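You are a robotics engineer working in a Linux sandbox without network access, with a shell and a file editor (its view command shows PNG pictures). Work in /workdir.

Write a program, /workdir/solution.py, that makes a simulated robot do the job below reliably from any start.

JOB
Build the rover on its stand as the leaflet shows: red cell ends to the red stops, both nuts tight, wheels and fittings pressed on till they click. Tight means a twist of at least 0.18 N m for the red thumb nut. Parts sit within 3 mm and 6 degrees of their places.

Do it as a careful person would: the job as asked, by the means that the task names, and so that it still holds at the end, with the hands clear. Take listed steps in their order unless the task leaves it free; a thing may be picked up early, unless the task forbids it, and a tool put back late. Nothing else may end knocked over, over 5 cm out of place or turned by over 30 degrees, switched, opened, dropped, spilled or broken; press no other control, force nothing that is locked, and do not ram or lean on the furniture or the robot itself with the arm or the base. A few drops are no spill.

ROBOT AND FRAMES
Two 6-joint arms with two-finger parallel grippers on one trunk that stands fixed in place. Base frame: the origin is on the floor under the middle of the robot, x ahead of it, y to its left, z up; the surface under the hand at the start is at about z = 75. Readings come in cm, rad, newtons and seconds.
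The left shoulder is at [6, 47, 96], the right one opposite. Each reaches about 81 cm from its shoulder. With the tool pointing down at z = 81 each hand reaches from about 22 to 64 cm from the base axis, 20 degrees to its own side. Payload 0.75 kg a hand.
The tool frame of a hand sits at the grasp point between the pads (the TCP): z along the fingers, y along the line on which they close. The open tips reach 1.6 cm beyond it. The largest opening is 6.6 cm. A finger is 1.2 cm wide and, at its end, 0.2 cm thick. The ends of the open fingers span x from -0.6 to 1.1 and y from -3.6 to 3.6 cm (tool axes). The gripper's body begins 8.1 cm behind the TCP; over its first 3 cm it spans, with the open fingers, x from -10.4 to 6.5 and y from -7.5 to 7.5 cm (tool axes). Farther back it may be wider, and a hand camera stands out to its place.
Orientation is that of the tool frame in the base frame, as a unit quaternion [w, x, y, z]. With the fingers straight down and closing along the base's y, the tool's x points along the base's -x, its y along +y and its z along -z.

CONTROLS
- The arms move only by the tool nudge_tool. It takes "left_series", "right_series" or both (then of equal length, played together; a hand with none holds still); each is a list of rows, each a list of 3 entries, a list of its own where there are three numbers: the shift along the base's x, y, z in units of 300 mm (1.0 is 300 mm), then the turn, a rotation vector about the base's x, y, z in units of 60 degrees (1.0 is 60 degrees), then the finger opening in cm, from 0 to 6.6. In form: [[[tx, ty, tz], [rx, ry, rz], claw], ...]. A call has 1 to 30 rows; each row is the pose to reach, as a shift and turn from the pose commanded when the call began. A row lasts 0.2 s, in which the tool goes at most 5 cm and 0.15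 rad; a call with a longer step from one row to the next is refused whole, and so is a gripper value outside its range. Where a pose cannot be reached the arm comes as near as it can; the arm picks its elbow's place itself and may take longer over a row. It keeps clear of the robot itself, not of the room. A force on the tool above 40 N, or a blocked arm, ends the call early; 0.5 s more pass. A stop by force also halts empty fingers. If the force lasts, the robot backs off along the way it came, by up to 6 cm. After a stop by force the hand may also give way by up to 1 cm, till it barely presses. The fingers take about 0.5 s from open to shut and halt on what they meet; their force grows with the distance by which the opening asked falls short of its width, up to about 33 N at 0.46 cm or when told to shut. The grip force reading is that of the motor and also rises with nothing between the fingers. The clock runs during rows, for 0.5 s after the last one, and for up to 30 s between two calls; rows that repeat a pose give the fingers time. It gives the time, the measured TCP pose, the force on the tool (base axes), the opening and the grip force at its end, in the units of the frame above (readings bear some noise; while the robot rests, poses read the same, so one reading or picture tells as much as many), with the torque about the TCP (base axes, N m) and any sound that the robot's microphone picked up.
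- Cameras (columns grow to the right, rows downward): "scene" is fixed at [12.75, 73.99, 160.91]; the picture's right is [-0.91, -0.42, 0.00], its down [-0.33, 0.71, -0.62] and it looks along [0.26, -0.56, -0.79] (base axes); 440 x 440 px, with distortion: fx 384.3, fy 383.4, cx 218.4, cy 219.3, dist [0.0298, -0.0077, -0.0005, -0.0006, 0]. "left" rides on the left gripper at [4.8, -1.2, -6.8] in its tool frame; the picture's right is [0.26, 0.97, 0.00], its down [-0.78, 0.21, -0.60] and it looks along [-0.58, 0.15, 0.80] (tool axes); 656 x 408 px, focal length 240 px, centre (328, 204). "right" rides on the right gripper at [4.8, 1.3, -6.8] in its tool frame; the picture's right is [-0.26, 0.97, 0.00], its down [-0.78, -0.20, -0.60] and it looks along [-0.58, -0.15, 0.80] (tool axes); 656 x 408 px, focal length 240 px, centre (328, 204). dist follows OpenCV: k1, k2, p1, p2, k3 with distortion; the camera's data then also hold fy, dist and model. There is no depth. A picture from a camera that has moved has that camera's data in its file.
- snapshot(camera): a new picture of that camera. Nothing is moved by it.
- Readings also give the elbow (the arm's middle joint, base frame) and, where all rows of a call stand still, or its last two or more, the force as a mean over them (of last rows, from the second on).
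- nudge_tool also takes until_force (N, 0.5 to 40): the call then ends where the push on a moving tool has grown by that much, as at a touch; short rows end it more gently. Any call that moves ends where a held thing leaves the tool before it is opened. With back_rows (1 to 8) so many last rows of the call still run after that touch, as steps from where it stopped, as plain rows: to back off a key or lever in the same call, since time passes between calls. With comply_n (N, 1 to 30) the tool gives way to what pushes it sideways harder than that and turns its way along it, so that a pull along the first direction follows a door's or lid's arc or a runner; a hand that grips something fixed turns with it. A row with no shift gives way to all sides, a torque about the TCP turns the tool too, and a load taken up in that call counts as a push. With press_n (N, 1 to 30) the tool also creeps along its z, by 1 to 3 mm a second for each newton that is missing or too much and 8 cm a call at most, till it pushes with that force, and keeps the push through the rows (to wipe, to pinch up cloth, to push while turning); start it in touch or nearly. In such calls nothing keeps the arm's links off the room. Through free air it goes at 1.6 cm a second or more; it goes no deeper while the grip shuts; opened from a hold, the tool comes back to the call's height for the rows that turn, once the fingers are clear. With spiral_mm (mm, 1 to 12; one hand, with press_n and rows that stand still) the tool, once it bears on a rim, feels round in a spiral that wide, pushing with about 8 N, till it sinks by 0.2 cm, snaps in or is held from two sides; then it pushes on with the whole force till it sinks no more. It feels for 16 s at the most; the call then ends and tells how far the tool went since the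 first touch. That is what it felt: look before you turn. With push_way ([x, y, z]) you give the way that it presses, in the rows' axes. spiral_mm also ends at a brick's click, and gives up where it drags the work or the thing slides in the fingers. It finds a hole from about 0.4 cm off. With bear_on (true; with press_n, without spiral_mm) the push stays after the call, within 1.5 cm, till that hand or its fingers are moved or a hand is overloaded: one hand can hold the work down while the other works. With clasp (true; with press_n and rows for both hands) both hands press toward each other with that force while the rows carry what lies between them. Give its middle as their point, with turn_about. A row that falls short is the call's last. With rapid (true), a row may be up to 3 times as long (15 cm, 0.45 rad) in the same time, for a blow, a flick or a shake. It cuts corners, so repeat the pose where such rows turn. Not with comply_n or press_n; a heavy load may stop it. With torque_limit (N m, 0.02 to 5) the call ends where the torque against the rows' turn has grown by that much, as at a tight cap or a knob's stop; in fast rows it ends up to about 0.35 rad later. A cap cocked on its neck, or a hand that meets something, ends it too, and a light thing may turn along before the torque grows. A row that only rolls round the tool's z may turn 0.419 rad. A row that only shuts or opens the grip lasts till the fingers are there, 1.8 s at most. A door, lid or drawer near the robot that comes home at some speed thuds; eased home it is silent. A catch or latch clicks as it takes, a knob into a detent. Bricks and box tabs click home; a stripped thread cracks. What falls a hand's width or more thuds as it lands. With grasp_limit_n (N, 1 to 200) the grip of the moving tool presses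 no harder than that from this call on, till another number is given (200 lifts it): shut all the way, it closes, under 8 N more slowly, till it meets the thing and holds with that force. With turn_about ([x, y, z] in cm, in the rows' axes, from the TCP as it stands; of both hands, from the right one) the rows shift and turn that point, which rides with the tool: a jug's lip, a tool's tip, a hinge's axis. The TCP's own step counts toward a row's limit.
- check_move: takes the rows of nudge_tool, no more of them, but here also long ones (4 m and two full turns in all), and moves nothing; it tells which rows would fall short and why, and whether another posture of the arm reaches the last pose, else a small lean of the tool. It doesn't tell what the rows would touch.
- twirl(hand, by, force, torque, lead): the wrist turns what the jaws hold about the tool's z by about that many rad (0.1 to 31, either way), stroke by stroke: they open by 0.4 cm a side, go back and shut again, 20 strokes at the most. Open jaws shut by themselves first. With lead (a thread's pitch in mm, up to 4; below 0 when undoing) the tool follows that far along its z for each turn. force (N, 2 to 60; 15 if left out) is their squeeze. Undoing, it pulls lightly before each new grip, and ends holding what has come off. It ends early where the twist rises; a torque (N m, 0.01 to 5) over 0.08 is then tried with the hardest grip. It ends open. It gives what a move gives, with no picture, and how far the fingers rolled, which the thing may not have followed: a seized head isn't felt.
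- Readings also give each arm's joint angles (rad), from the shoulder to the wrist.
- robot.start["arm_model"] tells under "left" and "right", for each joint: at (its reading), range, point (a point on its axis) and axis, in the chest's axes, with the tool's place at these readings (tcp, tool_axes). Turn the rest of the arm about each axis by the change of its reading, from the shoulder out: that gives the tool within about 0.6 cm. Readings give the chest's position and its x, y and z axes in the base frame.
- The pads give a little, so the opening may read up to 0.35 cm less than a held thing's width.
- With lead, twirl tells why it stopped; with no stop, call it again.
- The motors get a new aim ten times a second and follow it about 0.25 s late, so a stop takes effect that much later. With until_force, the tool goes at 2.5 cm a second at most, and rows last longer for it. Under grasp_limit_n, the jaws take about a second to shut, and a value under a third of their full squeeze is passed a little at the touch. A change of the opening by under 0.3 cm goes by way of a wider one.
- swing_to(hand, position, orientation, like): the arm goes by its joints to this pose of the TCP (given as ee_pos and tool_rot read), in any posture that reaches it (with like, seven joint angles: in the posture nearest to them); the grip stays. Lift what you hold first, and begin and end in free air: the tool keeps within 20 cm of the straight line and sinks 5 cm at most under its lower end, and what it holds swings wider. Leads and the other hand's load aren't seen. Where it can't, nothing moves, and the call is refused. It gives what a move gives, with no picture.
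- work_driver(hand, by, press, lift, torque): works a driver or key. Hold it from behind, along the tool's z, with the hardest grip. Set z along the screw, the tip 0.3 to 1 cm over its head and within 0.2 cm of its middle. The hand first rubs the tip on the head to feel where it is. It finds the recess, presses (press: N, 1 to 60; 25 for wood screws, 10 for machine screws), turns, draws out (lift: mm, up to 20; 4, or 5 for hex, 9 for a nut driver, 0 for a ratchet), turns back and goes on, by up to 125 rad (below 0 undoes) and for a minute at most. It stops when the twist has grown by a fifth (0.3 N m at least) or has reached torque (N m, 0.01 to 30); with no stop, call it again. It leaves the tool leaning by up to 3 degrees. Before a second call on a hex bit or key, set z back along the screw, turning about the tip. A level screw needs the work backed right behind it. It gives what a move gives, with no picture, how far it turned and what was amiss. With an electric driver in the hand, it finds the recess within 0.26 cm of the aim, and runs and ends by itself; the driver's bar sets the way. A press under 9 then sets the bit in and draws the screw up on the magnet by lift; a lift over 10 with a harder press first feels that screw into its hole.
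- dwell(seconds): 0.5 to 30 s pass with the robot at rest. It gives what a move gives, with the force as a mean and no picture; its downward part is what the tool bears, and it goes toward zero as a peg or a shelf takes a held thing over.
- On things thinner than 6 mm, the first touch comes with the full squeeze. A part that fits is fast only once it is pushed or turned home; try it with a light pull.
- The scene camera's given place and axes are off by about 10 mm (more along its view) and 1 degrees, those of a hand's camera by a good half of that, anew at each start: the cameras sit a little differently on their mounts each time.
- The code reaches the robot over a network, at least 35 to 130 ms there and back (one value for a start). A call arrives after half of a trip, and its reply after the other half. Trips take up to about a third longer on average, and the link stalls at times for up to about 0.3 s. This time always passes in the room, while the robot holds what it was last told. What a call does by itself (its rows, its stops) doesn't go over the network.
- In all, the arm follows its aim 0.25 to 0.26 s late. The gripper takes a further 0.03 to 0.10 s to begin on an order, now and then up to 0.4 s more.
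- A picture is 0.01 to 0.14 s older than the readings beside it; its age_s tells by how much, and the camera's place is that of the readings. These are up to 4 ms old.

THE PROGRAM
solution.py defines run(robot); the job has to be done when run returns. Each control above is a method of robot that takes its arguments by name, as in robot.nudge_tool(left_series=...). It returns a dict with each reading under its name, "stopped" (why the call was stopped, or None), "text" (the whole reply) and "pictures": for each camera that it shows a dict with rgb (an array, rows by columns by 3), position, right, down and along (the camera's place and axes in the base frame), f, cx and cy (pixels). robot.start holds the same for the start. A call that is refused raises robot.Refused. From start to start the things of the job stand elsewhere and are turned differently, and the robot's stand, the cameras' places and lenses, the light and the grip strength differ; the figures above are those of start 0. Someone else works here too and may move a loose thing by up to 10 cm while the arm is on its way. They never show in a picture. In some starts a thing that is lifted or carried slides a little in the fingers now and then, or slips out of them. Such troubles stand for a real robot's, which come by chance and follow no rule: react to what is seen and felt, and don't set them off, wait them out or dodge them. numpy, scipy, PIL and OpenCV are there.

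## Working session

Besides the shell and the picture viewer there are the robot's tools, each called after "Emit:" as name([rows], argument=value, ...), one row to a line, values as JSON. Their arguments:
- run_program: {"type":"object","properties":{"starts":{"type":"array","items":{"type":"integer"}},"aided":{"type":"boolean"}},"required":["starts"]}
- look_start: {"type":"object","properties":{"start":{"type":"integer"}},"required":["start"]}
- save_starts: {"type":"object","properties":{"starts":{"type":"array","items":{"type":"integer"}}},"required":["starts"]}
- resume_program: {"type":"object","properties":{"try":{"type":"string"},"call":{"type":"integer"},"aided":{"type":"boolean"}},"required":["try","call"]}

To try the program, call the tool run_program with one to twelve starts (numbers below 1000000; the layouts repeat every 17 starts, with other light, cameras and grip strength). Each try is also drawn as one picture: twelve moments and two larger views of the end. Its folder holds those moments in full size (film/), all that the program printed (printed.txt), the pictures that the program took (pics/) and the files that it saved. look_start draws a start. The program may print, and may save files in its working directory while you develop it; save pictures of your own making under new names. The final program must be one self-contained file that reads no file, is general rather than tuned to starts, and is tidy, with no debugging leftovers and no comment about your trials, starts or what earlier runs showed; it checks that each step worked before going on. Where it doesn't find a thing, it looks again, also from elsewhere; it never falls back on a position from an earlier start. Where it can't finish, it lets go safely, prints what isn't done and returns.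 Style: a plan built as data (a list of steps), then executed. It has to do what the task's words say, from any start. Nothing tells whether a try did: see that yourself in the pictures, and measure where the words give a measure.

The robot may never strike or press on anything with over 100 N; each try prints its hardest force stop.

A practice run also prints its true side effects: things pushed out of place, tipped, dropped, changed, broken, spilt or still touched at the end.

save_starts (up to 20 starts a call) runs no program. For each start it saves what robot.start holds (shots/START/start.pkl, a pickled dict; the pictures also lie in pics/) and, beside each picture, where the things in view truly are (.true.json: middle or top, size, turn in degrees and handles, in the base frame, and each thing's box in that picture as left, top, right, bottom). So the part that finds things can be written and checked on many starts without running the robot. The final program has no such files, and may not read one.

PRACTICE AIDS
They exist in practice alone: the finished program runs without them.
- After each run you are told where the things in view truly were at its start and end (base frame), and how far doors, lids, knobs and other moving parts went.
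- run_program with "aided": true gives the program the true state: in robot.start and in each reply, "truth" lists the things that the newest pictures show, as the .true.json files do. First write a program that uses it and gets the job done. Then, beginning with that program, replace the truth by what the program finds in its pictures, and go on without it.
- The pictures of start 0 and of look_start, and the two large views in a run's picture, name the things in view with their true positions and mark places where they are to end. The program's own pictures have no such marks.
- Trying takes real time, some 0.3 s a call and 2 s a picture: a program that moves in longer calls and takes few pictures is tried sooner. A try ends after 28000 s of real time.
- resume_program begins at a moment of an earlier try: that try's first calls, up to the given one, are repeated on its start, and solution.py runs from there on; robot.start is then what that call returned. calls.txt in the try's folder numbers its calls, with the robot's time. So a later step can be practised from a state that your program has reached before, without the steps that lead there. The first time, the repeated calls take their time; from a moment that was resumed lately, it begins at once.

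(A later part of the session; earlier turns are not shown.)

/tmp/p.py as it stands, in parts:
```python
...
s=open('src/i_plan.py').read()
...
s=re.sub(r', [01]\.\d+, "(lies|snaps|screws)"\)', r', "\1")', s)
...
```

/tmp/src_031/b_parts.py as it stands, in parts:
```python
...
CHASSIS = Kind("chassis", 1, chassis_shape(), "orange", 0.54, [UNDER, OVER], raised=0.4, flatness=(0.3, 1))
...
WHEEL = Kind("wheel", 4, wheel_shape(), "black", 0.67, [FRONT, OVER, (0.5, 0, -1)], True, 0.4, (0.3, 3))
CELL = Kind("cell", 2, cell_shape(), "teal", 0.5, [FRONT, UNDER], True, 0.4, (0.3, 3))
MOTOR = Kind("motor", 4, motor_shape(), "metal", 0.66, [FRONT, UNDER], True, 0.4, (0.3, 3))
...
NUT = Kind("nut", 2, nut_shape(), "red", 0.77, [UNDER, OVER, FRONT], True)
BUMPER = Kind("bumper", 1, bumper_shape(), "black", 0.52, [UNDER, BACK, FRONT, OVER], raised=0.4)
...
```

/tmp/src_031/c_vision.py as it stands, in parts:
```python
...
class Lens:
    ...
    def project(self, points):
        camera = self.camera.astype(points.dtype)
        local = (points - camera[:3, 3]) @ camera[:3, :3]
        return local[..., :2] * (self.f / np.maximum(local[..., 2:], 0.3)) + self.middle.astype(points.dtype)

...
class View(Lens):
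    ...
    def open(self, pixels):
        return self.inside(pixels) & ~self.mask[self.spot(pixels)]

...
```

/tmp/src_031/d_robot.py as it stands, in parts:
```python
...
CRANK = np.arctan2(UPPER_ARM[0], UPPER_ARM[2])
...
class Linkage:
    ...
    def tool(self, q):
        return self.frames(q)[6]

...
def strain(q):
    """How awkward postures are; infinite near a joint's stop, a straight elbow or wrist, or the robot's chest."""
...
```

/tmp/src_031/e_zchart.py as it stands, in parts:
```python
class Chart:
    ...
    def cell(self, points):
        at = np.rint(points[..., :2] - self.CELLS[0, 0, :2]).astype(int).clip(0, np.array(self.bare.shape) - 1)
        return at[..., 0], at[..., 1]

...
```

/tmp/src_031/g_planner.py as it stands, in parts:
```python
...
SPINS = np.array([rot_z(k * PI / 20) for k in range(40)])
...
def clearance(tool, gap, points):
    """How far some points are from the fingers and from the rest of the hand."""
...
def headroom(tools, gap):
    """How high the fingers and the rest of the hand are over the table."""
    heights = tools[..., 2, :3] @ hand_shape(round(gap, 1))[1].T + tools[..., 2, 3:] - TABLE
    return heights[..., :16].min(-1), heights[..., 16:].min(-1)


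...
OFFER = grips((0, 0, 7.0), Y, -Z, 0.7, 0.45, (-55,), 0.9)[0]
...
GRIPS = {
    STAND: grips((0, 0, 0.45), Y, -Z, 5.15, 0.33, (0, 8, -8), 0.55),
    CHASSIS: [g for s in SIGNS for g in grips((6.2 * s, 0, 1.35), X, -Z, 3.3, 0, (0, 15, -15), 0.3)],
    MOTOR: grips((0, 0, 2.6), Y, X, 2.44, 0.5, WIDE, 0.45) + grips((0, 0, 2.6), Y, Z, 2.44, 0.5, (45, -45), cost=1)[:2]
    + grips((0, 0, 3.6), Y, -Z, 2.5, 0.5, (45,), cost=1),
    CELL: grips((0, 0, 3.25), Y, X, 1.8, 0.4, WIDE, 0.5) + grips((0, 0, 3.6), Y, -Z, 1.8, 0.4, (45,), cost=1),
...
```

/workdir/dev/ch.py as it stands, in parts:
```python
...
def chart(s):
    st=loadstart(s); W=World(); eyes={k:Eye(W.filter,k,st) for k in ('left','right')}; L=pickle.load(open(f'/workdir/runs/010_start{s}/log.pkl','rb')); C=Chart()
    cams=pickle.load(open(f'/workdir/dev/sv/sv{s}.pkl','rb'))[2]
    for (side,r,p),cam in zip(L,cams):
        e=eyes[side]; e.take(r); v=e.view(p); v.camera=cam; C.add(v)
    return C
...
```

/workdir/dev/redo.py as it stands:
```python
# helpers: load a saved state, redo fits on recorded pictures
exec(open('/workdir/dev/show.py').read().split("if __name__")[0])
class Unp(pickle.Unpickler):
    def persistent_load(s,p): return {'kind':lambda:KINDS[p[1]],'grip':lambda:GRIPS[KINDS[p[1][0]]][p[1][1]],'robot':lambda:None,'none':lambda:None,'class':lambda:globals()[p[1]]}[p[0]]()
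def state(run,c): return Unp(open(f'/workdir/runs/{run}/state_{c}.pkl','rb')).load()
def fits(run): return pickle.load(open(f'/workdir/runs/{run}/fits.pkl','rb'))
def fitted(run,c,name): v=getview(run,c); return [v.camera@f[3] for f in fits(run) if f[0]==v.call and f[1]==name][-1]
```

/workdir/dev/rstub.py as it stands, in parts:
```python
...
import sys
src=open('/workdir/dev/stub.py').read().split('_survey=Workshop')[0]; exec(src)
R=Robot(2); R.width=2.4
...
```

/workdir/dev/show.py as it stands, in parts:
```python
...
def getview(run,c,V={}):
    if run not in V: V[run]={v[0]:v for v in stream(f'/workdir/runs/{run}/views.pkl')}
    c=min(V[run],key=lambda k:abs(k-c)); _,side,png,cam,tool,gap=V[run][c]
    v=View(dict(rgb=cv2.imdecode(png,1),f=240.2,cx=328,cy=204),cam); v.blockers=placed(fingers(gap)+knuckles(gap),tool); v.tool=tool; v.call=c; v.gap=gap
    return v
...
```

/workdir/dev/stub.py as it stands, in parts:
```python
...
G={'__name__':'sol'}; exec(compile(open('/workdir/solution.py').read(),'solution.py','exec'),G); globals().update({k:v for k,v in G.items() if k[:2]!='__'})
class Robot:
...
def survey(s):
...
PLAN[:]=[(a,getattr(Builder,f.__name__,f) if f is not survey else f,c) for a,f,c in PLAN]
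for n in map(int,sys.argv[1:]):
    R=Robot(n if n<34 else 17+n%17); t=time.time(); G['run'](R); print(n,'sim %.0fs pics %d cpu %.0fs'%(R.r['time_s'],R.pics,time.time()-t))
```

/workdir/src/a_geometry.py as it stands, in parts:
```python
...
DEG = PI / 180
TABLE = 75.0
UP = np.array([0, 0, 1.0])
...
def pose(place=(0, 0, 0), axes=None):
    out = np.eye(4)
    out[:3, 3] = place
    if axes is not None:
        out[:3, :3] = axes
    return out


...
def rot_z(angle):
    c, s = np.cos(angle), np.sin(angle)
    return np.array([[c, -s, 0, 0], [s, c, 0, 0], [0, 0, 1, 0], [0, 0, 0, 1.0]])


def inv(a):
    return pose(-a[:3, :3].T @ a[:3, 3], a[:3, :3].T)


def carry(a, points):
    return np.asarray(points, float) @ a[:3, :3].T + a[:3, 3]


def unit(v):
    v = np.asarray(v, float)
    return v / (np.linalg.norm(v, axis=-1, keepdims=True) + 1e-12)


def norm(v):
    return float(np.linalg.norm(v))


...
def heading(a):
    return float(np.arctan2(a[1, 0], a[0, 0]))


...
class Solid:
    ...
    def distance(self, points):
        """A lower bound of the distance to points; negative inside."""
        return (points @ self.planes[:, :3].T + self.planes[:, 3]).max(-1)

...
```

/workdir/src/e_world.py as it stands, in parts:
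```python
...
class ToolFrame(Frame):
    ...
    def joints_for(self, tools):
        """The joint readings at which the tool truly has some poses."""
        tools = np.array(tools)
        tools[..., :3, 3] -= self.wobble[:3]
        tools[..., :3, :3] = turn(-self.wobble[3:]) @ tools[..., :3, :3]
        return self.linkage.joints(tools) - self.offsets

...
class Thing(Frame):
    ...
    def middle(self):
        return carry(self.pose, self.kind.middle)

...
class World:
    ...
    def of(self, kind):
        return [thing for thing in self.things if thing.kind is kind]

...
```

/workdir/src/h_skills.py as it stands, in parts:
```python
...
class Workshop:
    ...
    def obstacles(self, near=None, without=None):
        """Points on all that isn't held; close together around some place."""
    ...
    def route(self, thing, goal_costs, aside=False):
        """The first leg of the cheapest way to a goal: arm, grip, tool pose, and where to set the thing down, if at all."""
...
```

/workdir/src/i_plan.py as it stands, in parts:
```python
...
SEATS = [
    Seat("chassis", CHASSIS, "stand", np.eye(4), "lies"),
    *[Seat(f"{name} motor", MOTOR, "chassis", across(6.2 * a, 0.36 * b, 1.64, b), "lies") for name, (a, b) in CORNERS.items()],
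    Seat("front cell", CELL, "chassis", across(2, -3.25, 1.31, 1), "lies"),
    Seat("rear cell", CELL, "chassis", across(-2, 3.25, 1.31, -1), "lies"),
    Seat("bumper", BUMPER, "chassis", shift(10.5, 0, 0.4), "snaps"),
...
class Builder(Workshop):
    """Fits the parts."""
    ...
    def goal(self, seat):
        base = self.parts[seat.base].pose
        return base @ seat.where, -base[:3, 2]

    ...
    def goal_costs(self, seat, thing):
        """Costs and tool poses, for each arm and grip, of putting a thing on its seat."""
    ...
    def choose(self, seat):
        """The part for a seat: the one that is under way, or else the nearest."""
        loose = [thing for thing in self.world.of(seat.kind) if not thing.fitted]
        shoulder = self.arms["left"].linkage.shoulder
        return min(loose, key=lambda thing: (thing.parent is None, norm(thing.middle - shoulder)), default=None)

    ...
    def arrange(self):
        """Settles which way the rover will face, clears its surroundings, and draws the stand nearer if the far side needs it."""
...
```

View /workdir/v.png

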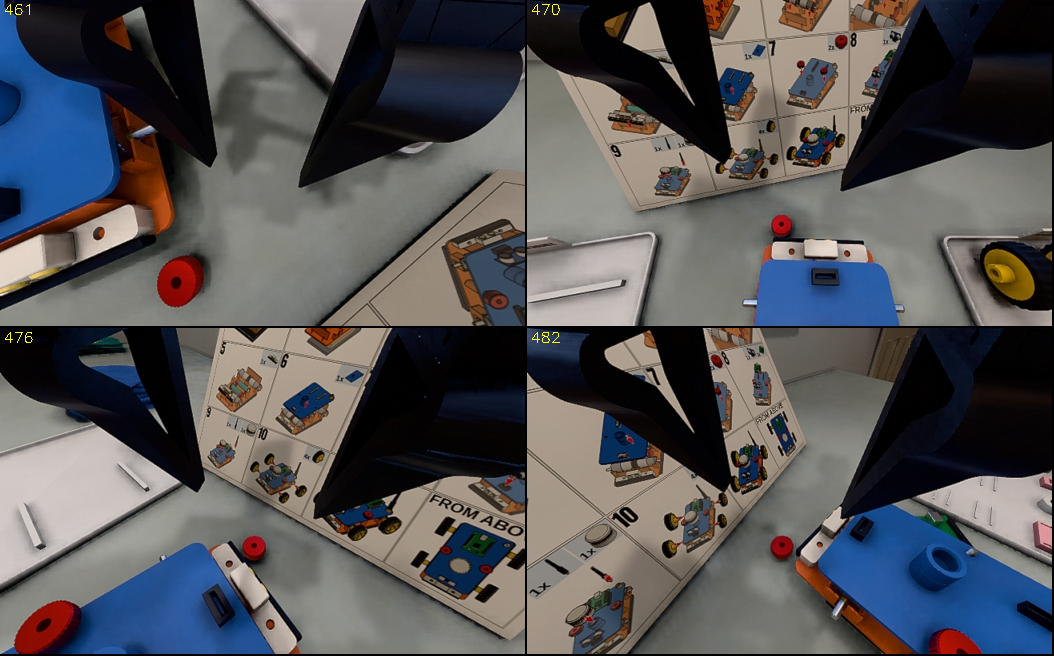

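```bash
cd /workdir && cat > /tmp/q1.py <<'E'
exec(open('/workdir/dev/redo.py').read())
b=state('032_start64',456); arm=b.arms['left']
nut=[t for t in b.world.of(NUT) if not t.fitted][0]; nut.local[:2,3]=61.9,33.6
print(b.world.chart.easel[[0,44]], arm.tool.offsets/DEG)
ob=b.obstacles(nut.middle,nut)
for gi,g in enumerate(GRIPS[NUT]):
    if gi%2: continue
    tools=nut.pose@SPINS@g.tool; back=tools.copy(); back[:,:3,3]-=3.5*tools[:,:3,2]
    q=arm.tool.joints_for(tools); s=strain(q); sb=strain(arm.tool.joints_for(back))
    c=np.array([clearance(t,g.opening,ob) for t in tools])
    ok=np.isfinite(s); k=np.argmax(np.where(ok,np.minimum(c[:,0],c[:,1]-0.4),-9))
    print(gi,ok.sum(),np.isfinite(sb).sum(),'best',c[k],'s',s[k],sb[k],'elbow %.2f'%(q[k,2]-CRANK),'z',tools[k,:3,2], 'hr',headroom(tools[k],g.opening))
E
python /tmp/q1.py
```

```text
[[75.85  5.77 75.  ]
 [62.25 47.61 75.  ]] [-0.47 -0.04 -0.13  2.23 -0.17  1.8 ]
0 37 37 best [-0.35 -0.  ] s 0.8663418800207054 0.8208510485668018 elbow 0.59 z [-0.02 -0.02 -1.  ] hr (np.float64(0.5671057365425014), np.float64(6.4905205358637375))
2 24 23 best [-0.3   0.18] s 0.9803261329075963 0.9786188574604414 elbow 0.97 z [ 0.18 -0.02 -0.98] hr (np.float64(0.5293552846958391), np.float64(5.813786345773792))
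4 25 24 best [-0.55  0.13] s 0.0 0.0 elbow 0.96 z [ 0.16 -0.12 -0.98] hr (np.float64(0.3986324009311204), np.float64(5.857372035684193))
6 20 20 best [-0.69 -0.23] s 0.0 0.0 elbow 1.01 z [ 0.15 -0.38 -0.91] hr (np.float64(0.48075593596391286), np.float64(4.618808753626183))
8 21 21 best [-0.69 -0.23] s 0.0 0.0 elbow 1.01 z [ 0.15 -0.38 -0.91] hr (np.float64(0.24519868958785196), np.float64(4.2349939248868935))
10 18 18 best [-0.69 -0.33] s 0.0 0.0 elbow 1.16 z [ 0.26 -0.59 -0.76] hr (np.float64(0.47383841552884576), np.float64(1.2450824168970342))
12 18 18 best [-0.69 -0.33] s 0.0 0.0 elbow 1.16 z [ 0.26 -0.59 -0.76] hr (np.float64(0.10441626185101427), np.float64(1.7090557257072447))
14 17 18 best [-0.69 -0.4 ] s 0.001010326182864764 0.0 elbow 1.21 z [ 0.31 -0.69 -0.65] hr (np.float64(0.482632110794043), np.float64(-0.9510211054881097))
16 17 18 best [-0.69 -0.36] s 0.001010326182864764 0.0 elbow 1.21 z [ 0.31 -0.69 -0.65] hr (np.float64(0.04990674140749718), np.float64(0.24511810696738223))
```

```bash
cd /workdir && cat > /tmp/q1.py <<'E'
exec(open('/workdir/dev/redo.py').read())
b=state('032_start64',456); arm=b.arms['left']
nut=[t for t in b.world.of(NUT) if not t.fitted][0]; nut.local[:2,3]=61.9,33.6
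ob=b.obstacles(nut.middle,nut); E=len(b.world.chart.easel)
bu=b.parts['bumper']; P=carry(bu.pose,BUMPER.fine); print(P.min(0),P.max(0), nut.middle)
g=GRIPS[NUT][0]
tools=nut.pose@SPINS@g.tool
for t in tools[::2]:
    print('%.0f'%(heading(t)/DEG), np.round(clearance(t,g.opening,ob[:E]),2), np.round(clearance(t,g.opening,ob[E:]),2), np.round(clearance(t,g.opening,P),2),strain(arm.tool.joints_for(t)))
E
python /tmp/q1.py; sed -n 1,145p src/b_parts.py
```

```text
[57.29 24.69 78.14] [59.57 34.45 80.79] [61.92 33.62 75.71]
179 [ 1.44 -2.14] [0.96 0.82] [0.96 0.94] 0.8663418800207054
-163 [ 2.   -2.15] [0.91 0.82] [0.91 1.3 ] 0.8663418800207054
-145 [ 1.73 -2.23] [0.34 0.82] [0.34 1.73] 0.8663418800207054
-127 [ 0.86 -1.61] [-0.38  0.64] [-0.37  1.49] 0.8663418800207054
-109 [ 0.48 -0.47] [-0.63  0.86] [-0.63  1.02] 0.8663418800207054
-91 [ 0.52 -0.76] [-0.67  0.68] [-0.67  0.94] 0.8663418800207054
-73 [ 1.01 -0.47] [-0.68  0.62] [-0.68  0.94] 0.8663418800207054
-55 [ 0.64 -0.68] [-0.62  0.68] [-0.62  0.94] 0.8663418800207054
-37 [ 0.68 -0.48] [-0.42  0.68] [-0.42  0.94] 0.8663418800207054
-19 [ 1.13 -0.26] [-0.07  0.68] [-0.07  0.94] inf
-1 [ 2.   -0.45] [0.82 0.94] [0.89 0.94] inf
17 [ 2.   -0.13] [0.9  0.94] [0.9  0.94] 0.8663418800207054
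35 [ 2.   -0.31] [0.35 0.86] [0.35 1.36] 0.8663418800207054
53 [ 1.34 -0.  ] [-0.35  0.64] [-0.35  1.04] 0.8663418800207054
71 [ 0.97 -0.21] [-0.63  0.86] [-0.63  0.94] 0.8663418800207054
89 [ 0.73 -0.56] [-0.67  0.62] [-0.67  0.94] 0.8663418800207054
107 [ 1.04 -0.47] [-0.68  0.62] [-0.68  0.94] 0.8663418800207054
125 [ 0.64 -0.68] [-0.62  0.68] [-0.62  0.94] 0.8663418800207054
143 [ 0.68 -0.49] [-0.43  0.68] [-0.43  0.94] 0.8663418800207054
161 [ 0.98 -1.61] [-0.01  0.94] [-0.01  0.94] 0.8663418800207054


# ---------------------------------------------------------------- the things on the table

SIGNS = (1, -1)
LYING = rot_y(PI / 2)


def guide(xs, ys, zs, material, lead_x=0.0, lead_y=0.0):
    """A wall whose first x and y faces are bevelled at the top."""
    top = (xs[0] + np.sign(xs[1] - xs[0]) * lead_x, xs[1]), (ys[0] + np.sign(ys[1] - ys[0]) * lead_y, ys[1])
    return Solid([*itertools.product(xs, ys, (zs[0], zs[1] - 0.18)), *itertools.product(*top, zs[1:])], material)


def stand_shape():
    pins = [lathe([(0, 0.375), (0.6, 0.375), (0.9, 0.22)], "metal", 0, 2.2 * s) for s in SIGNS]
    return [slab((-7.5, 7.5), (-5, 5), (-2.7, -1.76), 0.15, "slate"),
            slab((-5.53, 5.53), (-4.21, 4.21), (-1.76, 0), 0.1, "wood"), *pins]


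def chassis_shape():
    holes = [rod((0, 0.4), 0.43, "open", 0, 2.2 * s) for s in SIGNS]
    solids = [slab((-9.49, 11.4), (-5.8, 5.8), (0, 0.4), 1.0, "orange", holes)]
    for a in SIGNS:
        solids += [box((9.23 * a, 9.5 * a), (-4, 4), (0.4, 2.89), "orange"), rod((0.4, 2.95), 0.7, "orange", 0, 4.7 * a),
                   lathe([(2.95, 0.29), (3.81, 0.29), (4.0, 0.2)], "metal", 0, 4.7 * a),
                   lathe([(0.4, 0.3), (1.38, 0.3), (1.5, 0.21)], "orange", 10.5, 2.8 * a),
                   box((6.2 * a - 1.35, 6.2 * a + 1.35), (-0.2, 0.2), (0.4, 1.59), "orange")]
        for b in SIGNS:
            solids.append(guide((2 * a - 1.23, 2 * a + 1.23), (3.35 * b, 3.69 * b), (0.4, 2.1),
                                "red" if a == b else "black", lead_y=0.12))
            for c in SIGNS:
                xs = (6.2 * a + 1.35 * c, 6.2 * a + 1.65 * c)
                solids += [guide(xs, (0.2 * b, b), (0.4, 2.1), "orange", 0.12),
                           guide(xs, (4.6 * b, 5.55 * b), (0.4, 2.1), "orange", 0.12),
                           guide((6.2 * a + 0.41 * c, xs[1]), (5.55 * b, 5.8 * b), (0.4, 2.11), "orange", 0.12, 0.12),
                           guide((2 * a + 0.98 * c, 2 * a + 1.23 * c), (2.41 * b, 3.35 * b), (0.4, 1.46), "black", 0.1)]
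    return solids


def motor_shape():
    return [rod((0, 0.44), 1.2, "black"), rod((0.44, 3.04), 1.21, "metal"), rod((3.04, 5.13), 1.245, "steel"),
            rod((5.13, 5.39), 0.355, "steel"), rod((5.39, 6.72), 0.28, "metal")]


def cell_shape():
    return [rod((0, 5.45), 0.9, "teal"), rod((5.45, 6.39), 0.9, "red"), rod((6.39, 6.5), 0.42, "metal")]


def bumper_shape():
    holes = [rod((0, 1.37), 0.31, "open", 0, 2.8 * s) for s in SIGNS]
    lamps = [rod((0.79, 1.0), 0.42, "yellow").at(shift(0, 0.8 * s, 2.19) @ LYING) for s in SIGNS]
    strip = lathe([(-4.88, 0.2), (-4.52, 0.45), (4.52, 0.45), (4.88, 0.2)], "black").at(shift(1, 0, 0.69) @ rot_x(PI / 2))
    return [slab((-0.78, 0.9), (-4.79, 4.79), (0, 1.37), 0.4, "white", holes),
            slab((-0.72, 0.79), (-1.59, 1.59), (1.37, 2.64), 0.15, "white"), strip, *lamps]


def deck_shape():
    holes = [rod((0, 0.3), 0.35, "open", 0, 4.7 * s) for s in SIGNS]
    headers = [box((-7.6, -3.22), (1.75 * s, 2.28 * s), (0.3, 1.14), "black") for s in SIGNS]
    return [slab((-9.5, 9.5), (-5.6, 5.6), (0.05, 0.3), 1.0, "blue", holes), *headers,
            rod((0.3, 2.81), 1.29, "blue", 2.4, 0, [rod((1.75, 2.81), 0.83, "blue", 2.4, 0)]),
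            box((7.65, 8.8), (-1.08, 1.08), (0.3, 1.19), "slate"),
            rod((0.3, 1.5), 0.66, "yellow", -8.22, 4.5, [rod((0.3, 1.5), 0.4, "open", -8.22, 4.5)])]


def nut_shape():
    knob = [(0.6, 1.2), (0.7, 1.28), (1.5, 1.28), (1.6, 1.19)]
    return [lathe(knob, "red", holes=[rod((0.6, 1.6), 0.32, "red")]), rod((0, 0.6), 0.8, "red")]


def sensor_shape():
    eyes = [rod((-0.46, 0.74), 0.8, "metal").at(shift(0, 1.32 * s, 2.15) @ LYING) for s in SIGNS]
    return [box((-0.62, -0.46), (-2.25, 2.25), (1.1, 3.2), "blue"), box((-0.6, 0.55), (-0.9, 0.9), (0.72, 1.1), "black"),
            box((-0.03, 0.03), (-0.71, 0.71), (0, 0.72), "yellow"), *eyes]


def board_shape():
    solids = [box((-3, 3), (-2.4, 2.4), (1.11, 1.27), "green"), box((-3, -1.6), (-0.62, 0.62), (1.27, 2.2), "metal"),
              box((-0.1, 1.28), (-0.69, 0.69), (1.27, 1.38), "black"), rod((1.27, 1.89), 0.3, "slate", 2.19, 0.82),
              box((2.03, 2.28), (-1.13, -0.43), (1.27, 1.56), "metal")]
    for s in SIGNS:
        solids += [box((-2.03, 2.03), (1.76 * s, 2.22 * s), (1.27, 1.84), "black"),
                   box((-2.03, 2.03), (1.87 * s, 2.13 * s), (0.7, 1.11), "black"),
                   box((-1.95, 1.95), (1.97 * s, 2.03 * s), (0, 0.7), "faint")]
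    return solids


def antenna_shape():
    return [rod((0, 0.84), 0.29, "faint"), lathe([(0.84, 0.6), (3.45, 0.6), (3.85, 0.414)], "black"),
            lathe([(3.85, 0.414), (8.54, 0.317), (8.68, 0.13)], "black")]


def lidar_shape():
    return [rod((0, 0.95), 0.8, "white"), rod((0.95, 2.23), 2.38, "white"), rod((2.23, 3.0), 2.2, "slate"),
            lathe([(3.0, 2.38), (3.48, 2.38), (3.8, 2.14)], "white")]


def wheel_shape():
    return [rod((0, 1.2), 0.77, "yellow"), rod((1.2, 3.41), 2.22, "yellow"),
            lathe([(1.22, 2.65), (1.48, 2.94), (3.1, 2.94), (3.39, 2.65)], "black")]


class Kind:
    """A sort of thing. Its key material draws the eye; downs are the sides it can lie on, the usual one first."""

    def __init__(self, name, count, solids, key, clarity, downs, is_round=False, raised=0.2, flatness=(0.5, 5)):
        self.name, self.count, self.solids, self.key, self.round = name, count, solids, CODE[key], is_round
        self.raised, self.flatness, self.clarity = raised, flatness, clarity
        corners = np.concatenate([solid.corners for solid in solids])
        self.low, self.high = corners.min(0), corners.max(0)
        self.middle, self.size = (self.low + self.high) / 2, norm(self.high - self.low) / 2
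        self.hull = Solid(corners[ConvexHull(corners).vertices], "open")
        self.points, self.normals, self.materials = skin(solids, max(0.3, self.size / 28))
        self.sample = thinned(self.points + 50 * self.materials[:, None], self.size / 14)
        self.fine, self.coarse = (self.points[thinned(self.points, spacing)] for spacing in (0.4, 1.3))
        biggest = max(solids, key=lambda solid: solid.radius)
        self.pivot = {"chassis": np.zeros(3), "motor": np.array([0, 0, 2.6]), "cell": self.middle}.get(name, biggest.centre)
        self.rests = []
        for down in downs:
            lying = pose(axes=turn_onto(unit(down), [0, 0, -1]))
            self.rests.append(shift(z=-carry(lying, corners)[:, 2].min()) @ lying)

    def twins(self, where):
        """The pose turned end for end, if that looks much the same."""
        if self.round and abs(where[2, 2]) > 0.9 or self.name == "stand":
            return []
        pivot = carry(where, self.pivot)
        return [pose(pivot) @ rot_z(PI) @ pose(-pivot) @ where]


UNDER, OVER, FRONT, BACK, FLANK = (0, 0, -1), (0, 0, 1), (1, 0, 0), (-1, 0, 0), (0, 1, 0)
STAND = Kind("stand", 1, stand_shape(), "wood", 0.69, [UNDER], raised=0, flatness=(0.05, 0.2))
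CHASSIS = Kind("chassis", 1, chassis_shape(), "orange", 0.54, [UNDER, OVER], raised=0.4, flatness=(0.3, 1))
DECK = Kind("deck", 1, deck_shape(), "blue", 0.54, [UNDER, OVER], raised=0.9)
WHEEL = Kind("wheel", 4, wheel_shape(), "black", 0.67, [FRONT, OVER, (0.5, 0, -1)], True, 0.4, (0.3, 3))
CELL = Kind("cell", 2, cell_shape(), "teal", 0.5, [FRONT, UNDER], True, 0.4, (0.3, 3))
MOTOR = Kind("motor", 4, motor_shape(), "metal", 0.66, [FRONT, UNDER], True, 0.4, (0.3, 3))
BOARD = Kind("board", 1, board_shape(), "green", 0.54, [UNDER, OVER])
NUT = Kind("nut", 2, nut_shape(), "red", 0.77, [UNDER, OVER, FRONT], True)
BUMPER = Kind("bumper", 1, bumper_shape(), "black", 0.52, [UNDER, BACK, FRONT, OVER], raised=0.4)
LIDAR = Kind("lidar", 1, lidar_shape(), "white", 0.64, [UNDER, OVER, FRONT], True)
SENSOR = Kind("sensor", 1, sensor_shape(), "blue", 0.46, [FRONT, BACK, UNDER, OVER, FLANK])
ANTENNA = Kind("antenna", 1, antenna_shape(), "black", 0.76, [UNDER, FRONT], True, 0.4)
KIT = STAND, CHASSIS, DECK, WHEEL, CELL, MOTOR, BOARD, NUT, BUMPER, LIDAR, SENSOR, ANTENNA
```

```bash
cd /workdir && awk -F'[][ ]' '$2>=22 && $2<=84' runs/032_start52/log.txt | cut -c1-150; awk -F'[][ ]' '$2>=112 && $2<=148' runs/032_start57/log.txt | grep -v 'see chassis True' | cut -c1-150
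```

```text
[22 56s] things deck 3.4 [53.7 55.8 77.8]; board 4.9 [39.  30.1 76.1]; nut 4.1 [53.  42.9 75.8]; bumper 2.1 [48.4 79.1 76.6]; chassis 1.6 [53.2 69.6 7
[22 56s] STATE make room round the stand
[22 56s]   rehearse sensor g5.6 h0.2
[22 56s] burden 4.2 [55.16 25.4 ] -177
[22 56s]   rehearse 
[22 56s] burden 0.9 [55.16 25.4 ] 3
[22 56s]   rehearse 
[22 56s] STATE fit the chassis
[22 56s] route chassis [53.18 69.64 77.52] left grip 11 lean 15 relay None
[24 81s]   see chassis True q1.21 sh0.69 n501 d [-0.11 -0.04 -0.06] [-0.2  0.4 -0.1]
[26 82s]   see chassis True q1.13 sh0.66 n496 d [-0.01 -0.02 -0.01] [-0.  0. -0.]
[30 86s]   settled [-0.01 -0.03  0.06] [-0.2  0.2 -0. ] F [0.3 0.5 0.1]
[33 90s]   settled [ 0.02 -0.09 -0.02] [ 0.  -0.1 -0. ] F [ 1.8  1.  -0.4]
[34 91s]   jaws left (0,) gap 3.32
[38 100s]   see chassis True q0.93 sh0.43 n244 d [ 0.03 -0.04  0.04] [-0.1 -0.  -0.3]
[38 100s] TROUBLE fit the chassis the stand isn't seen peek < approach < mount
[43 105s]   see chassis True q0.99 sh0.42 n243 d [ 0. -0.  0.] [-0.  0.  0.]
[43 105s] TROUBLE fit the chassis the stand isn't seen peek < approach < mount
[48 115s]   see chassis True q0.95 sh0.42 n240 d [-0. -0. -0.] [-0.1 -0.1  0. ]
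[49 116s]   settled [-0.02 -0.03 -0.15] [-0.1  0.3  0.4] F [-3.2 -0.7 -1. ]
[50 118s]   bore [-0.04 -0.03 -0.24] [-0.1  0.3  0.2] F [-3.  -1.   2.3] gap 3.32
[51 120s]   jaws left (3.9,) gap 3.87
[55 126s]   see stand True q0.89 sh1.00 n292 d [ 0.02 -0.   -0.01] [-0.  0. -0.]
[55 126s] route chassis [53.15 69.63 77.56] left grip 10 lean 16 relay None
[57 130s]   see chassis True q0.96 sh0.89 n912 d [ 0.11  0.03 -0.04] [-0.4  0.8  0.4]
[59 132s]   see chassis True q0.98 sh0.85 n871 d [-0.01  0.    0.  ] [-0. -0.  0.]
[60 133s]   settled [ 0.    0.01 -0.06] [0.  0.1 0.1] F [-4.7 -1.5  0. ]
[62 136s]   settled [-0.02  0.05  0.12] [-0.1 -0.1  0.2] F [ 4.6  1.6 -1.7]
[63 136s]   jaws left (0,) gap 3.29
[67 145s]   see stand True q0.74 sh0.49 n59 d [-0.09 -0.01 -0.09] [-0.  -0.2  0.1]
[67 145s]   see chassis True q0.89 sh0.58 n436 d [-0.07  0.03  0.01] [-0.1  0.2 -0.5]
[69 148s]   see chassis True q0.95 sh0.60 n435 d [-0.  0.  0.] [-0.  -0.1 -0. ]
[71 149s]   see chassis True q0.95 sh0.60 n437 d [-0. -0. -0.] [-0. -0.  0.]
[73 150s]   see chassis True q0.94 sh0.60 n436 d [-0. -0.  0.] [ 0. -0. -0.]
[73 150s]   settled [-0.04 -0.02  0.02] [-0.3 -0.4  0.2] F [-0.6  0.1 -1. ]
[73 150s]   misfit 1.13 0.05 0.5 off seat [0.05 0.01 1.12] [ 0.3  0.3 -0.2]
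[74 152s]   bore [-0.04  0.06 -0.27] [ 0.1 -0.3 -0.3] F [-4.5  1.6  6. ] gap 3.29
[75 152s]   see chassis True q0.95 sh0.60 n435 d [ 0.  0. -0.] [-0.   0.1 -0. ]
[75 152s]   misfit 0.88 0.05 0.4 off seat [ 0.06 -0.01  0.87] [0.1 0.2 0.3]
[76 153s]   bore [ 0.    0.14 -0.43] [ 0.1 -0.1 -0.5] F [-4.7  1.3  9.2] gap 3.29
[77 153s]   see chassis True q0.92 sh0.60 n431 d [-0.    0.01 -0.03] [-0.2  0.  -0. ]
[77 153s]   misfit 0.82 0.09 0.4 off seat [ 0.05 -0.06  0.82] [-0.1 -0.1  0.4]
[78 156s]   rubbed 0.11 [0.23 0.06 0.35] [-0.1 -0.7 -0.2] F [-3.6  2.2 -0.6] gap 3.29
[79 156s]   see chassis True q0.95 sh0.59 n424 d [ 0.    0.   -0.01] [-0. -0. -0.]
[79 156s]   misfit 0.41 0.13 0.7 off seat [-0.11 -0.03  0.4 ] [0.2 0.7 0.1]
[80 158s]   bore [-0.06  0.06 -0.36] [ 0.2 -0.  -0.3] F [-3.4  2.   5.7] gap 3.29
[81 158s]   see chassis True q0.97 sh0.59 n416 d [-0.    0.01 -0.05] [-0.4  0.2  0.1]
[81 158s]   misfit 0.29 0.05 0.3 off seat [-0.04 -0.04  0.29] [ 0.  -0.2  0.2]
[82 161s]   rubbed 0.11 [ 0.05  0.05 -0.03] [ 0.1 -0.1 -0.1] F [-7.3  4.2  6.5] gap 3.29
[83 161s]   see chassis True q0.95 sh0.58 n416 d [-0.    0.   -0.03] [-0.2 -0.   0. ]
[83 161s]   misfit 0.31 0.07 0.1 off seat [-0.04 -0.05  0.31] [-0.1  0.   0.1]
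[83 161s] enter True
[114 202s]   settled [0.05 0.01 0.02] [-0.  -0.2 -0.2] F [ 1.8 -1.7 -2.5]
[114 202s]   misfit 1.93 0.05 0.3 off seat [ 0.   -0.05  1.93] [-0.1 -0.   0.2]
[115 203s]   bore [-0.08 -0.   -0.22] [0.1 0.3 0.3] F [-0.2  0.1 -0.6] gap 2.37
[116 203s]   see motor True q0.66 sh1.00 n157 d [ 0.   -0.01 -0.01] [-0.  -0.   0.1]
[116 203s]   misfit 1.63 0.08 0.4 off seat [-0.04 -0.07  1.63] [ 0.1 -0.  -0.3]
[117 205s]   bore [-0.28  0.26 -0.57] [0.7 0.8 0.1] F [-1.4  0.4 -0.5] gap 2.37
[118 205s]   see motor True q0.60 sh1.00 n155 d [-0.02  0.    0.01] [-0.9 -0.1 -0.2]
[118 205s]   misfit 1.64 0.23 0.4 off seat [0.22 0.07 1.65] [ 0.4  0.  -0. ]
[119 208s]   rubbed 0.11 [ 0.33 -0.34  0.55] [-0.9 -0.8  0. ] F [ 4.  -2.  -0.5] gap 2.37
[120 208s]   see motor True q0.66 sh1.00 n148 d [ 0.01 -0.   -0.01] [-0.3 -0.2 -0. ]
[120 208s]   misfit 1.08 0.51 1.0 off seat [-0.33 -0.39  1.07] [-1.   0.  -0.1]
[121 210s]   bore [-0.31  0.14 -0.3 ] [0.5 0.6 0.2] F [ 2.7 -0.4  4.7] gap 2.37
[122 210s]   see motor True q0.59 sh1.00 n158 d [ 0.03  0.   -0.05] [ 0.4 -1.9  0.1]
[122 210s]   misfit 0.84 0.33 1.6 off seat [-0.2  -0.26  0.82] [-1.5  0.  -0.5]
[123 211s]   bore [-0.28  0.17 -0.64] [0.3 0.7 0.4] F [ 4.3 -2.4  0.9] gap 2.37
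[124 211s]   see motor True q0.67 sh1.00 n154 d [ 0.01  0.01 -0.08] [-1.4 -1.9 -0.5]
[124 211s]   misfit 0.92 0.36 1.6 off seat [-0.2 -0.3  0.9] [-1.4 -0.  -0.8]
[125 214s]   rubbed 0.11 [ 0.05 -0.04 -0.06] [-0.3  0.1  0.1] F [1.2 0.5 6.5] gap 2.37
[126 214s]   see motor True q0.58 sh1.00 n149 d [-0.01 -0.   -0.03] [-0.4 -1.3  0. ]
[126 214s]   misfit 0.92 0.67 1.4 off seat [-0.3 -0.6  0.9] [-1.3  0.  -0.5]
[126 214s] enter False
[126 214s]   misfit 0.92 0.67 1.4 off seat [-0.3 -0.6  0.9] [-1.3  0.  -0.5]
[128 216s]   see motor True q0.65 sh1.00 n156 d [ 0.01  0.01 -0.04] [ 1.  -0.5  0.3]
[130 217s]   see motor True q0.72 sh1.00 n146 d [-0.02 -0.01 -0.01] [ 0.  -0.4  0.1]
[134 221s]   settled [ 0.    0.04 -0.09] [-0.  -0.2 -0.1] F [-2.9  2.8 -0.1]
[134 221s]   misfit 2.04 0.04 0.2 off seat [ 0.03 -0.01  2.03] [-0.2 -0.   0.1]
[135 222s]   bore [ 0.03 -0.09  0.07] [-0.4 -0.1  0.2] F [-0.4  0.1 -0.3] gap 2.37
[136 222s]   see motor True q0.64 sh1.00 n145 d [-0. -0. -0.] [-0.6 -0.1 -0.2]
[136 222s]   misfit 1.42 0.22 0.4 off seat [-0.14 -0.16  1.42] [-0.3 -0.  -0.2]
[137 224s]   bore [-0.1  -0.11 -0.03] [-0.2  0.2 -0. ] F [-3.4  3.5  0.1] gap 2.37
[138 224s]   see motor True q0.67 sh1.00 n142 d [ 0.   -0.   -0.01] [-0.8 -0.1 -0.3]
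[138 224s]   misfit 0.88 0.17 0.1 off seat [-0.16 -0.03  0.88] [-0.  -0.  -0.1]
[139 225s]   bore [-0.13  0.05 -0.24] [0.1 0.3 0.1] F [-1.4  0.9  0.3] gap 2.37
[140 225s]   see motor True q0.66 sh1.00 n148 d [ 0.  0. -0.] [-0.7  0.2 -0.3]
[140 225s]   misfit 0.61 0.02 0.4 off seat [-0.01 -0.02  0.61] [ 0.4  0.  -0.2]
[141 226s]   bore [-0.17  0.14 -0.32] [0.4 0.4 0.2] F [-2.   1.2  1.1] gap 2.37
[142 226s]   see motor True q0.68 sh1.00 n141 d [ 0.01 -0.   -0.01] [-1.6 -0.1 -0.6]
[142 226s]   misfit 0.39 0.07 0.3 off seat [ 0.08 -0.02  0.39] [ 0.2  0.  -0.2]
[143 228s]   bore [-0.15  0.11 -0.25] [-0.1  0.2  0.1] F [-1.4  0.   0.7] gap 2.37
[144 228s]   see motor True q0.63 sh1.00 n147 d [ 0.02 -0.   -0.01] [-0.1  0.2 -0.1]
[144 228s]   misfit 0.13 0.04 0.2 off seat [ 0.04 -0.01  0.13] [ 0.2 -0.  -0.1]
[144 228s] enter True
[146 230s]   jaws left (3.34,) gap 3.36
[148 231s]   see motor True q0.84 sh1.00 n133 d [-0.09 -0.07 -0.07] [ 0.2 -2.3  0.7]
[148 231s]   misfit -0.07 0.07 2.2 off seat [ 0.09 -0.02 -0.1 ] [-1.9 -0.  -1.2]
[148 231s] SEATED front left motor True off seat [ 0.09 -0.02 -0.1 ] [-1.9 -0.  -1.2]
[148 231s] STATE fit the front right motor
[148 231s] route motor [48.06 -5.33 76.56] left grip 4 lean 28 relay None
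```

```bash
cd /workdir && python dev/show.py 032_start52 488:bumper 490:bumper 498:bumper 500:bumper 500:bumper. 553:bumper
```

```text
(no output)
```

View /workdir/v.png

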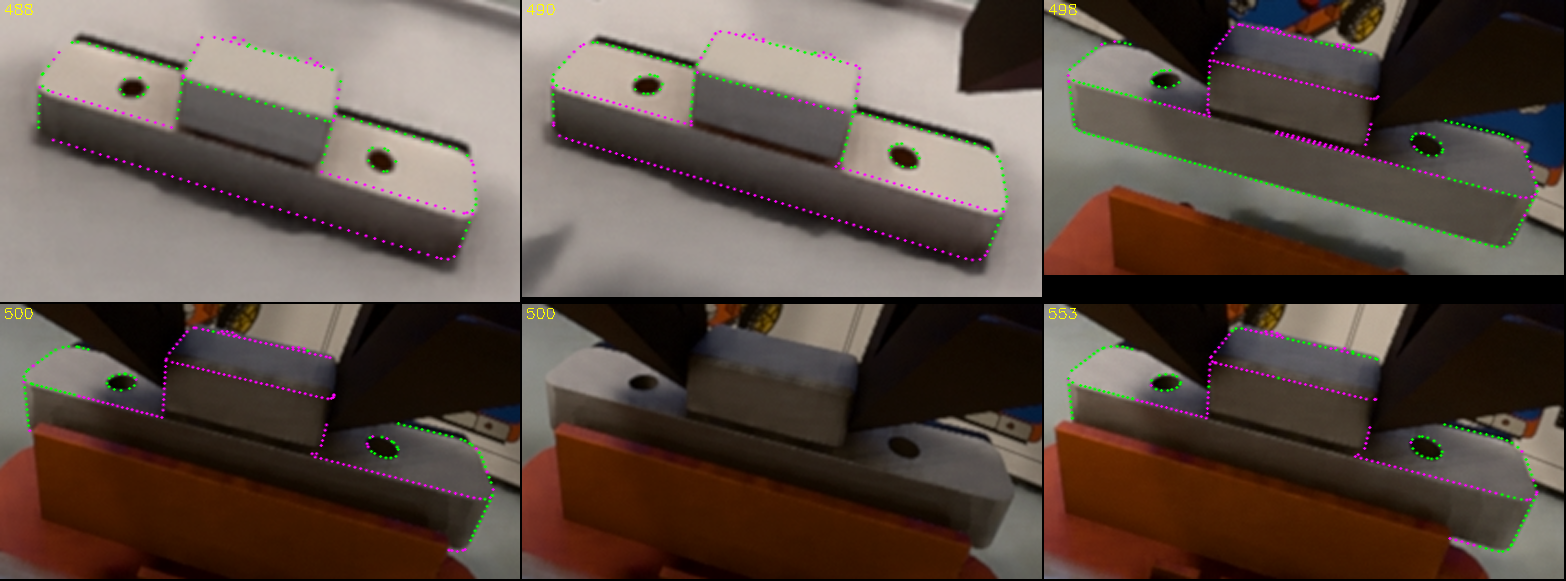

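```bash
cd /workdir && cat > /tmp/q2.py <<'E'
exec(open('/workdir/dev/redo.py').read())
b=state('032_start64',456); E=b.world.chart.easel.reshape(32,45,3)
ims=[]
for c in (470,476,482,461):
    v=getview('032_start64',c); im=v.rgb.clip(0,255).astype(np.uint8).copy()
    out=unit(np.cross(E[0,-1]-E[0,0],UP)); out*=np.sign(out[0])
    for P,col in ((E[0],(0,255,0)),(E[0]+out,(255,0,255)),(E[:,-2]+out,(255,0,255)),(E[:,-3]+out,(255,255,0))):
        for p in v.project(P): cv2.circle(im,tuple(int(x) for x in p),1,col,-1)
    ims.append(im[::-1,::-1])
cv2.imwrite('/workdir/v.png',np.concatenate([np.concatenate(ims[:2],1),np.concatenate(ims[2:],1)])[...,::-1])
E
python /tmp/q2.py
```

```text
(no output)
```

View /workdir/v.png

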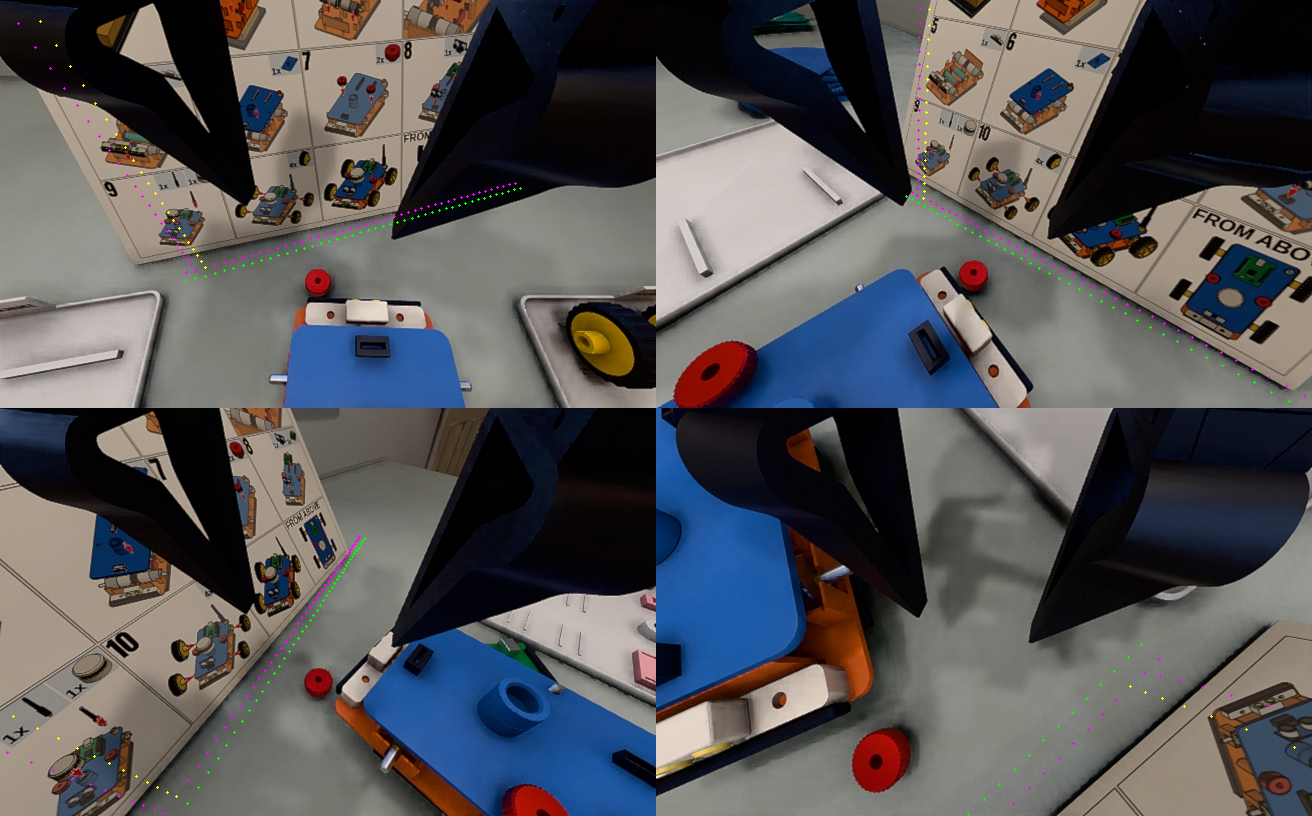

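```bash
cd /workdir && ls dev/sv/ | head -40; cat > dev/movetest.py <<'E'
# how often a part that lies up to 10 cm from its place can't be taken; usage: movetest.py layouts...
src=open('/workdir/dev/stub.py').read().split('for n in map')[0]; exec(src)
G['say']=lambda *a:None
rng=np.random.default_rng(1)
for n in map(int,sys.argv[1:]):
    R=Robot(n if n<34 else 17+n%17); b=Builder(R); survey(b)
    Builder.draw=lambda s,st,goal:setattr(st,'local',goal); Builder.clear=lambda s,*a:None
    b.arrange(); bad=[]; total=0; t0=time.time()
    for seat in SEATS:
        t=b.choose(seat)
        if t is None: continue
        home=t.local; costs=b.goal_costs(seat,t)[0]; offers=np.tile([g is OFFER for g in GRIPS[seat.kind]],2)
        costs=np.where(offers,np.repeat(costs.reshape(2,-1).min(1)[::-1]+1,len(GRIPS[seat.kind])),costs)
        ob=b.obstacles(without=t); ob=ob[ob[:,2]<t.middle[2]+2.5]; k=0
        for _ in range(60):
            d=rng.uniform(3,10)*rot_z(rng.uniform(0,7))[:3,0]; t.local=pose(d)@home
            if t.middle[0]<24 or t.middle[0]>74 or t.kind.hull.distance(carry(inv(t.local),ob[np.linalg.norm(ob-t.middle,axis=1)<t.kind.size+3])).min(initial=9)<0.8: continue
            k+=1; total+=1
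            try: b.route(t,costs)
            except Trouble: bad.append('%s(%.0f,%.0f)'%(t.kind.name,*t.middle[:2]))
            if k>=(2 if t.kind.count==4 else 4): break
        t.local,t.fitted,b.parts[seat.name]=b.goal(seat)[0],True,t
        if t.kind in (MOTOR,CELL,WHEEL): b.slots.append((np.r_[carry(home,t.kind.pivot)[:2],TABLE+0.45],np.arctan2(home[1,2],home[0,2])))
        if t.kind is CHASSIS: b.world.chart.bare[b.world.chart.cell(carry(home,t.kind.fine*0.9))]=True
    print(n,'stand',b.parts['stand'].middle[:2].round(),len(bad),'of',total,' '.join(bad),'%.0fs'%(time.time()-t0),flush=True)
E
(timeout 550 python dev/movetest.py 17 18 20 21 22 23 64 > /tmp/m1.txt 2>&1 &) ; timeout 550 python dev/movetest.py 24 25 27 28 31 33 > /tmp/m2.txt 2>&1; sleep 20; cat /tmp/m1.txt /tmp/m2.txt
```

```text
chart17.pkl
chart18.pkl
chart20.pkl
chart21.pkl
chart22.pkl
chart23.pkl
chart24.pkl
chart25.pkl
chart27.pkl
chart28.pkl
chart31.pkl
chart33.pkl
sv17.pkl
sv18.pkl
sv20.pkl
sv21.pkl
sv22.pkl
sv23.pkl
sv24.pkl
sv25.pkl
sv27.pkl
sv28.pkl
sv31.pkl
sv33.pkl
Traceback (most recent call last):
  File "/workdir/dev/movetest.py", line 12, in <module>
    home=t.local; costs=b.goal_costs(seat,t)[0]; offers=np.tile([g is OFFER for g in GRIPS[seat.kind]],2)
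                        ~~~~~~~~~~~~^^^^^^^^
  File "solution.py", line 2016, in goal_costs
    where, way = self.goal(seat)
                 ~~~~~~~~~^^^^^^
  File "solution.py", line 2006, in goal
    base = self.parts[seat.base].pose
           ~~~~~~~~~~^^^^^^^^^^^
KeyError: 'rear left motor'
24 stand [34. 31.] 1 of 60 cell(52,-10) 37s
25 stand [34. 31.] 2 of 60 motor(51,3) cell(51,-8) 36s
27 stand [41. 33.] 0 of 56  36s
28 stand [46. 38.] 0 of 54  11s
31 stand [50. 26.] 1 of 60 nut(56,35) 38s
33 stand [48. 26.] 2 of 60 sensor(60,14) sensor(57,10) 41s
```

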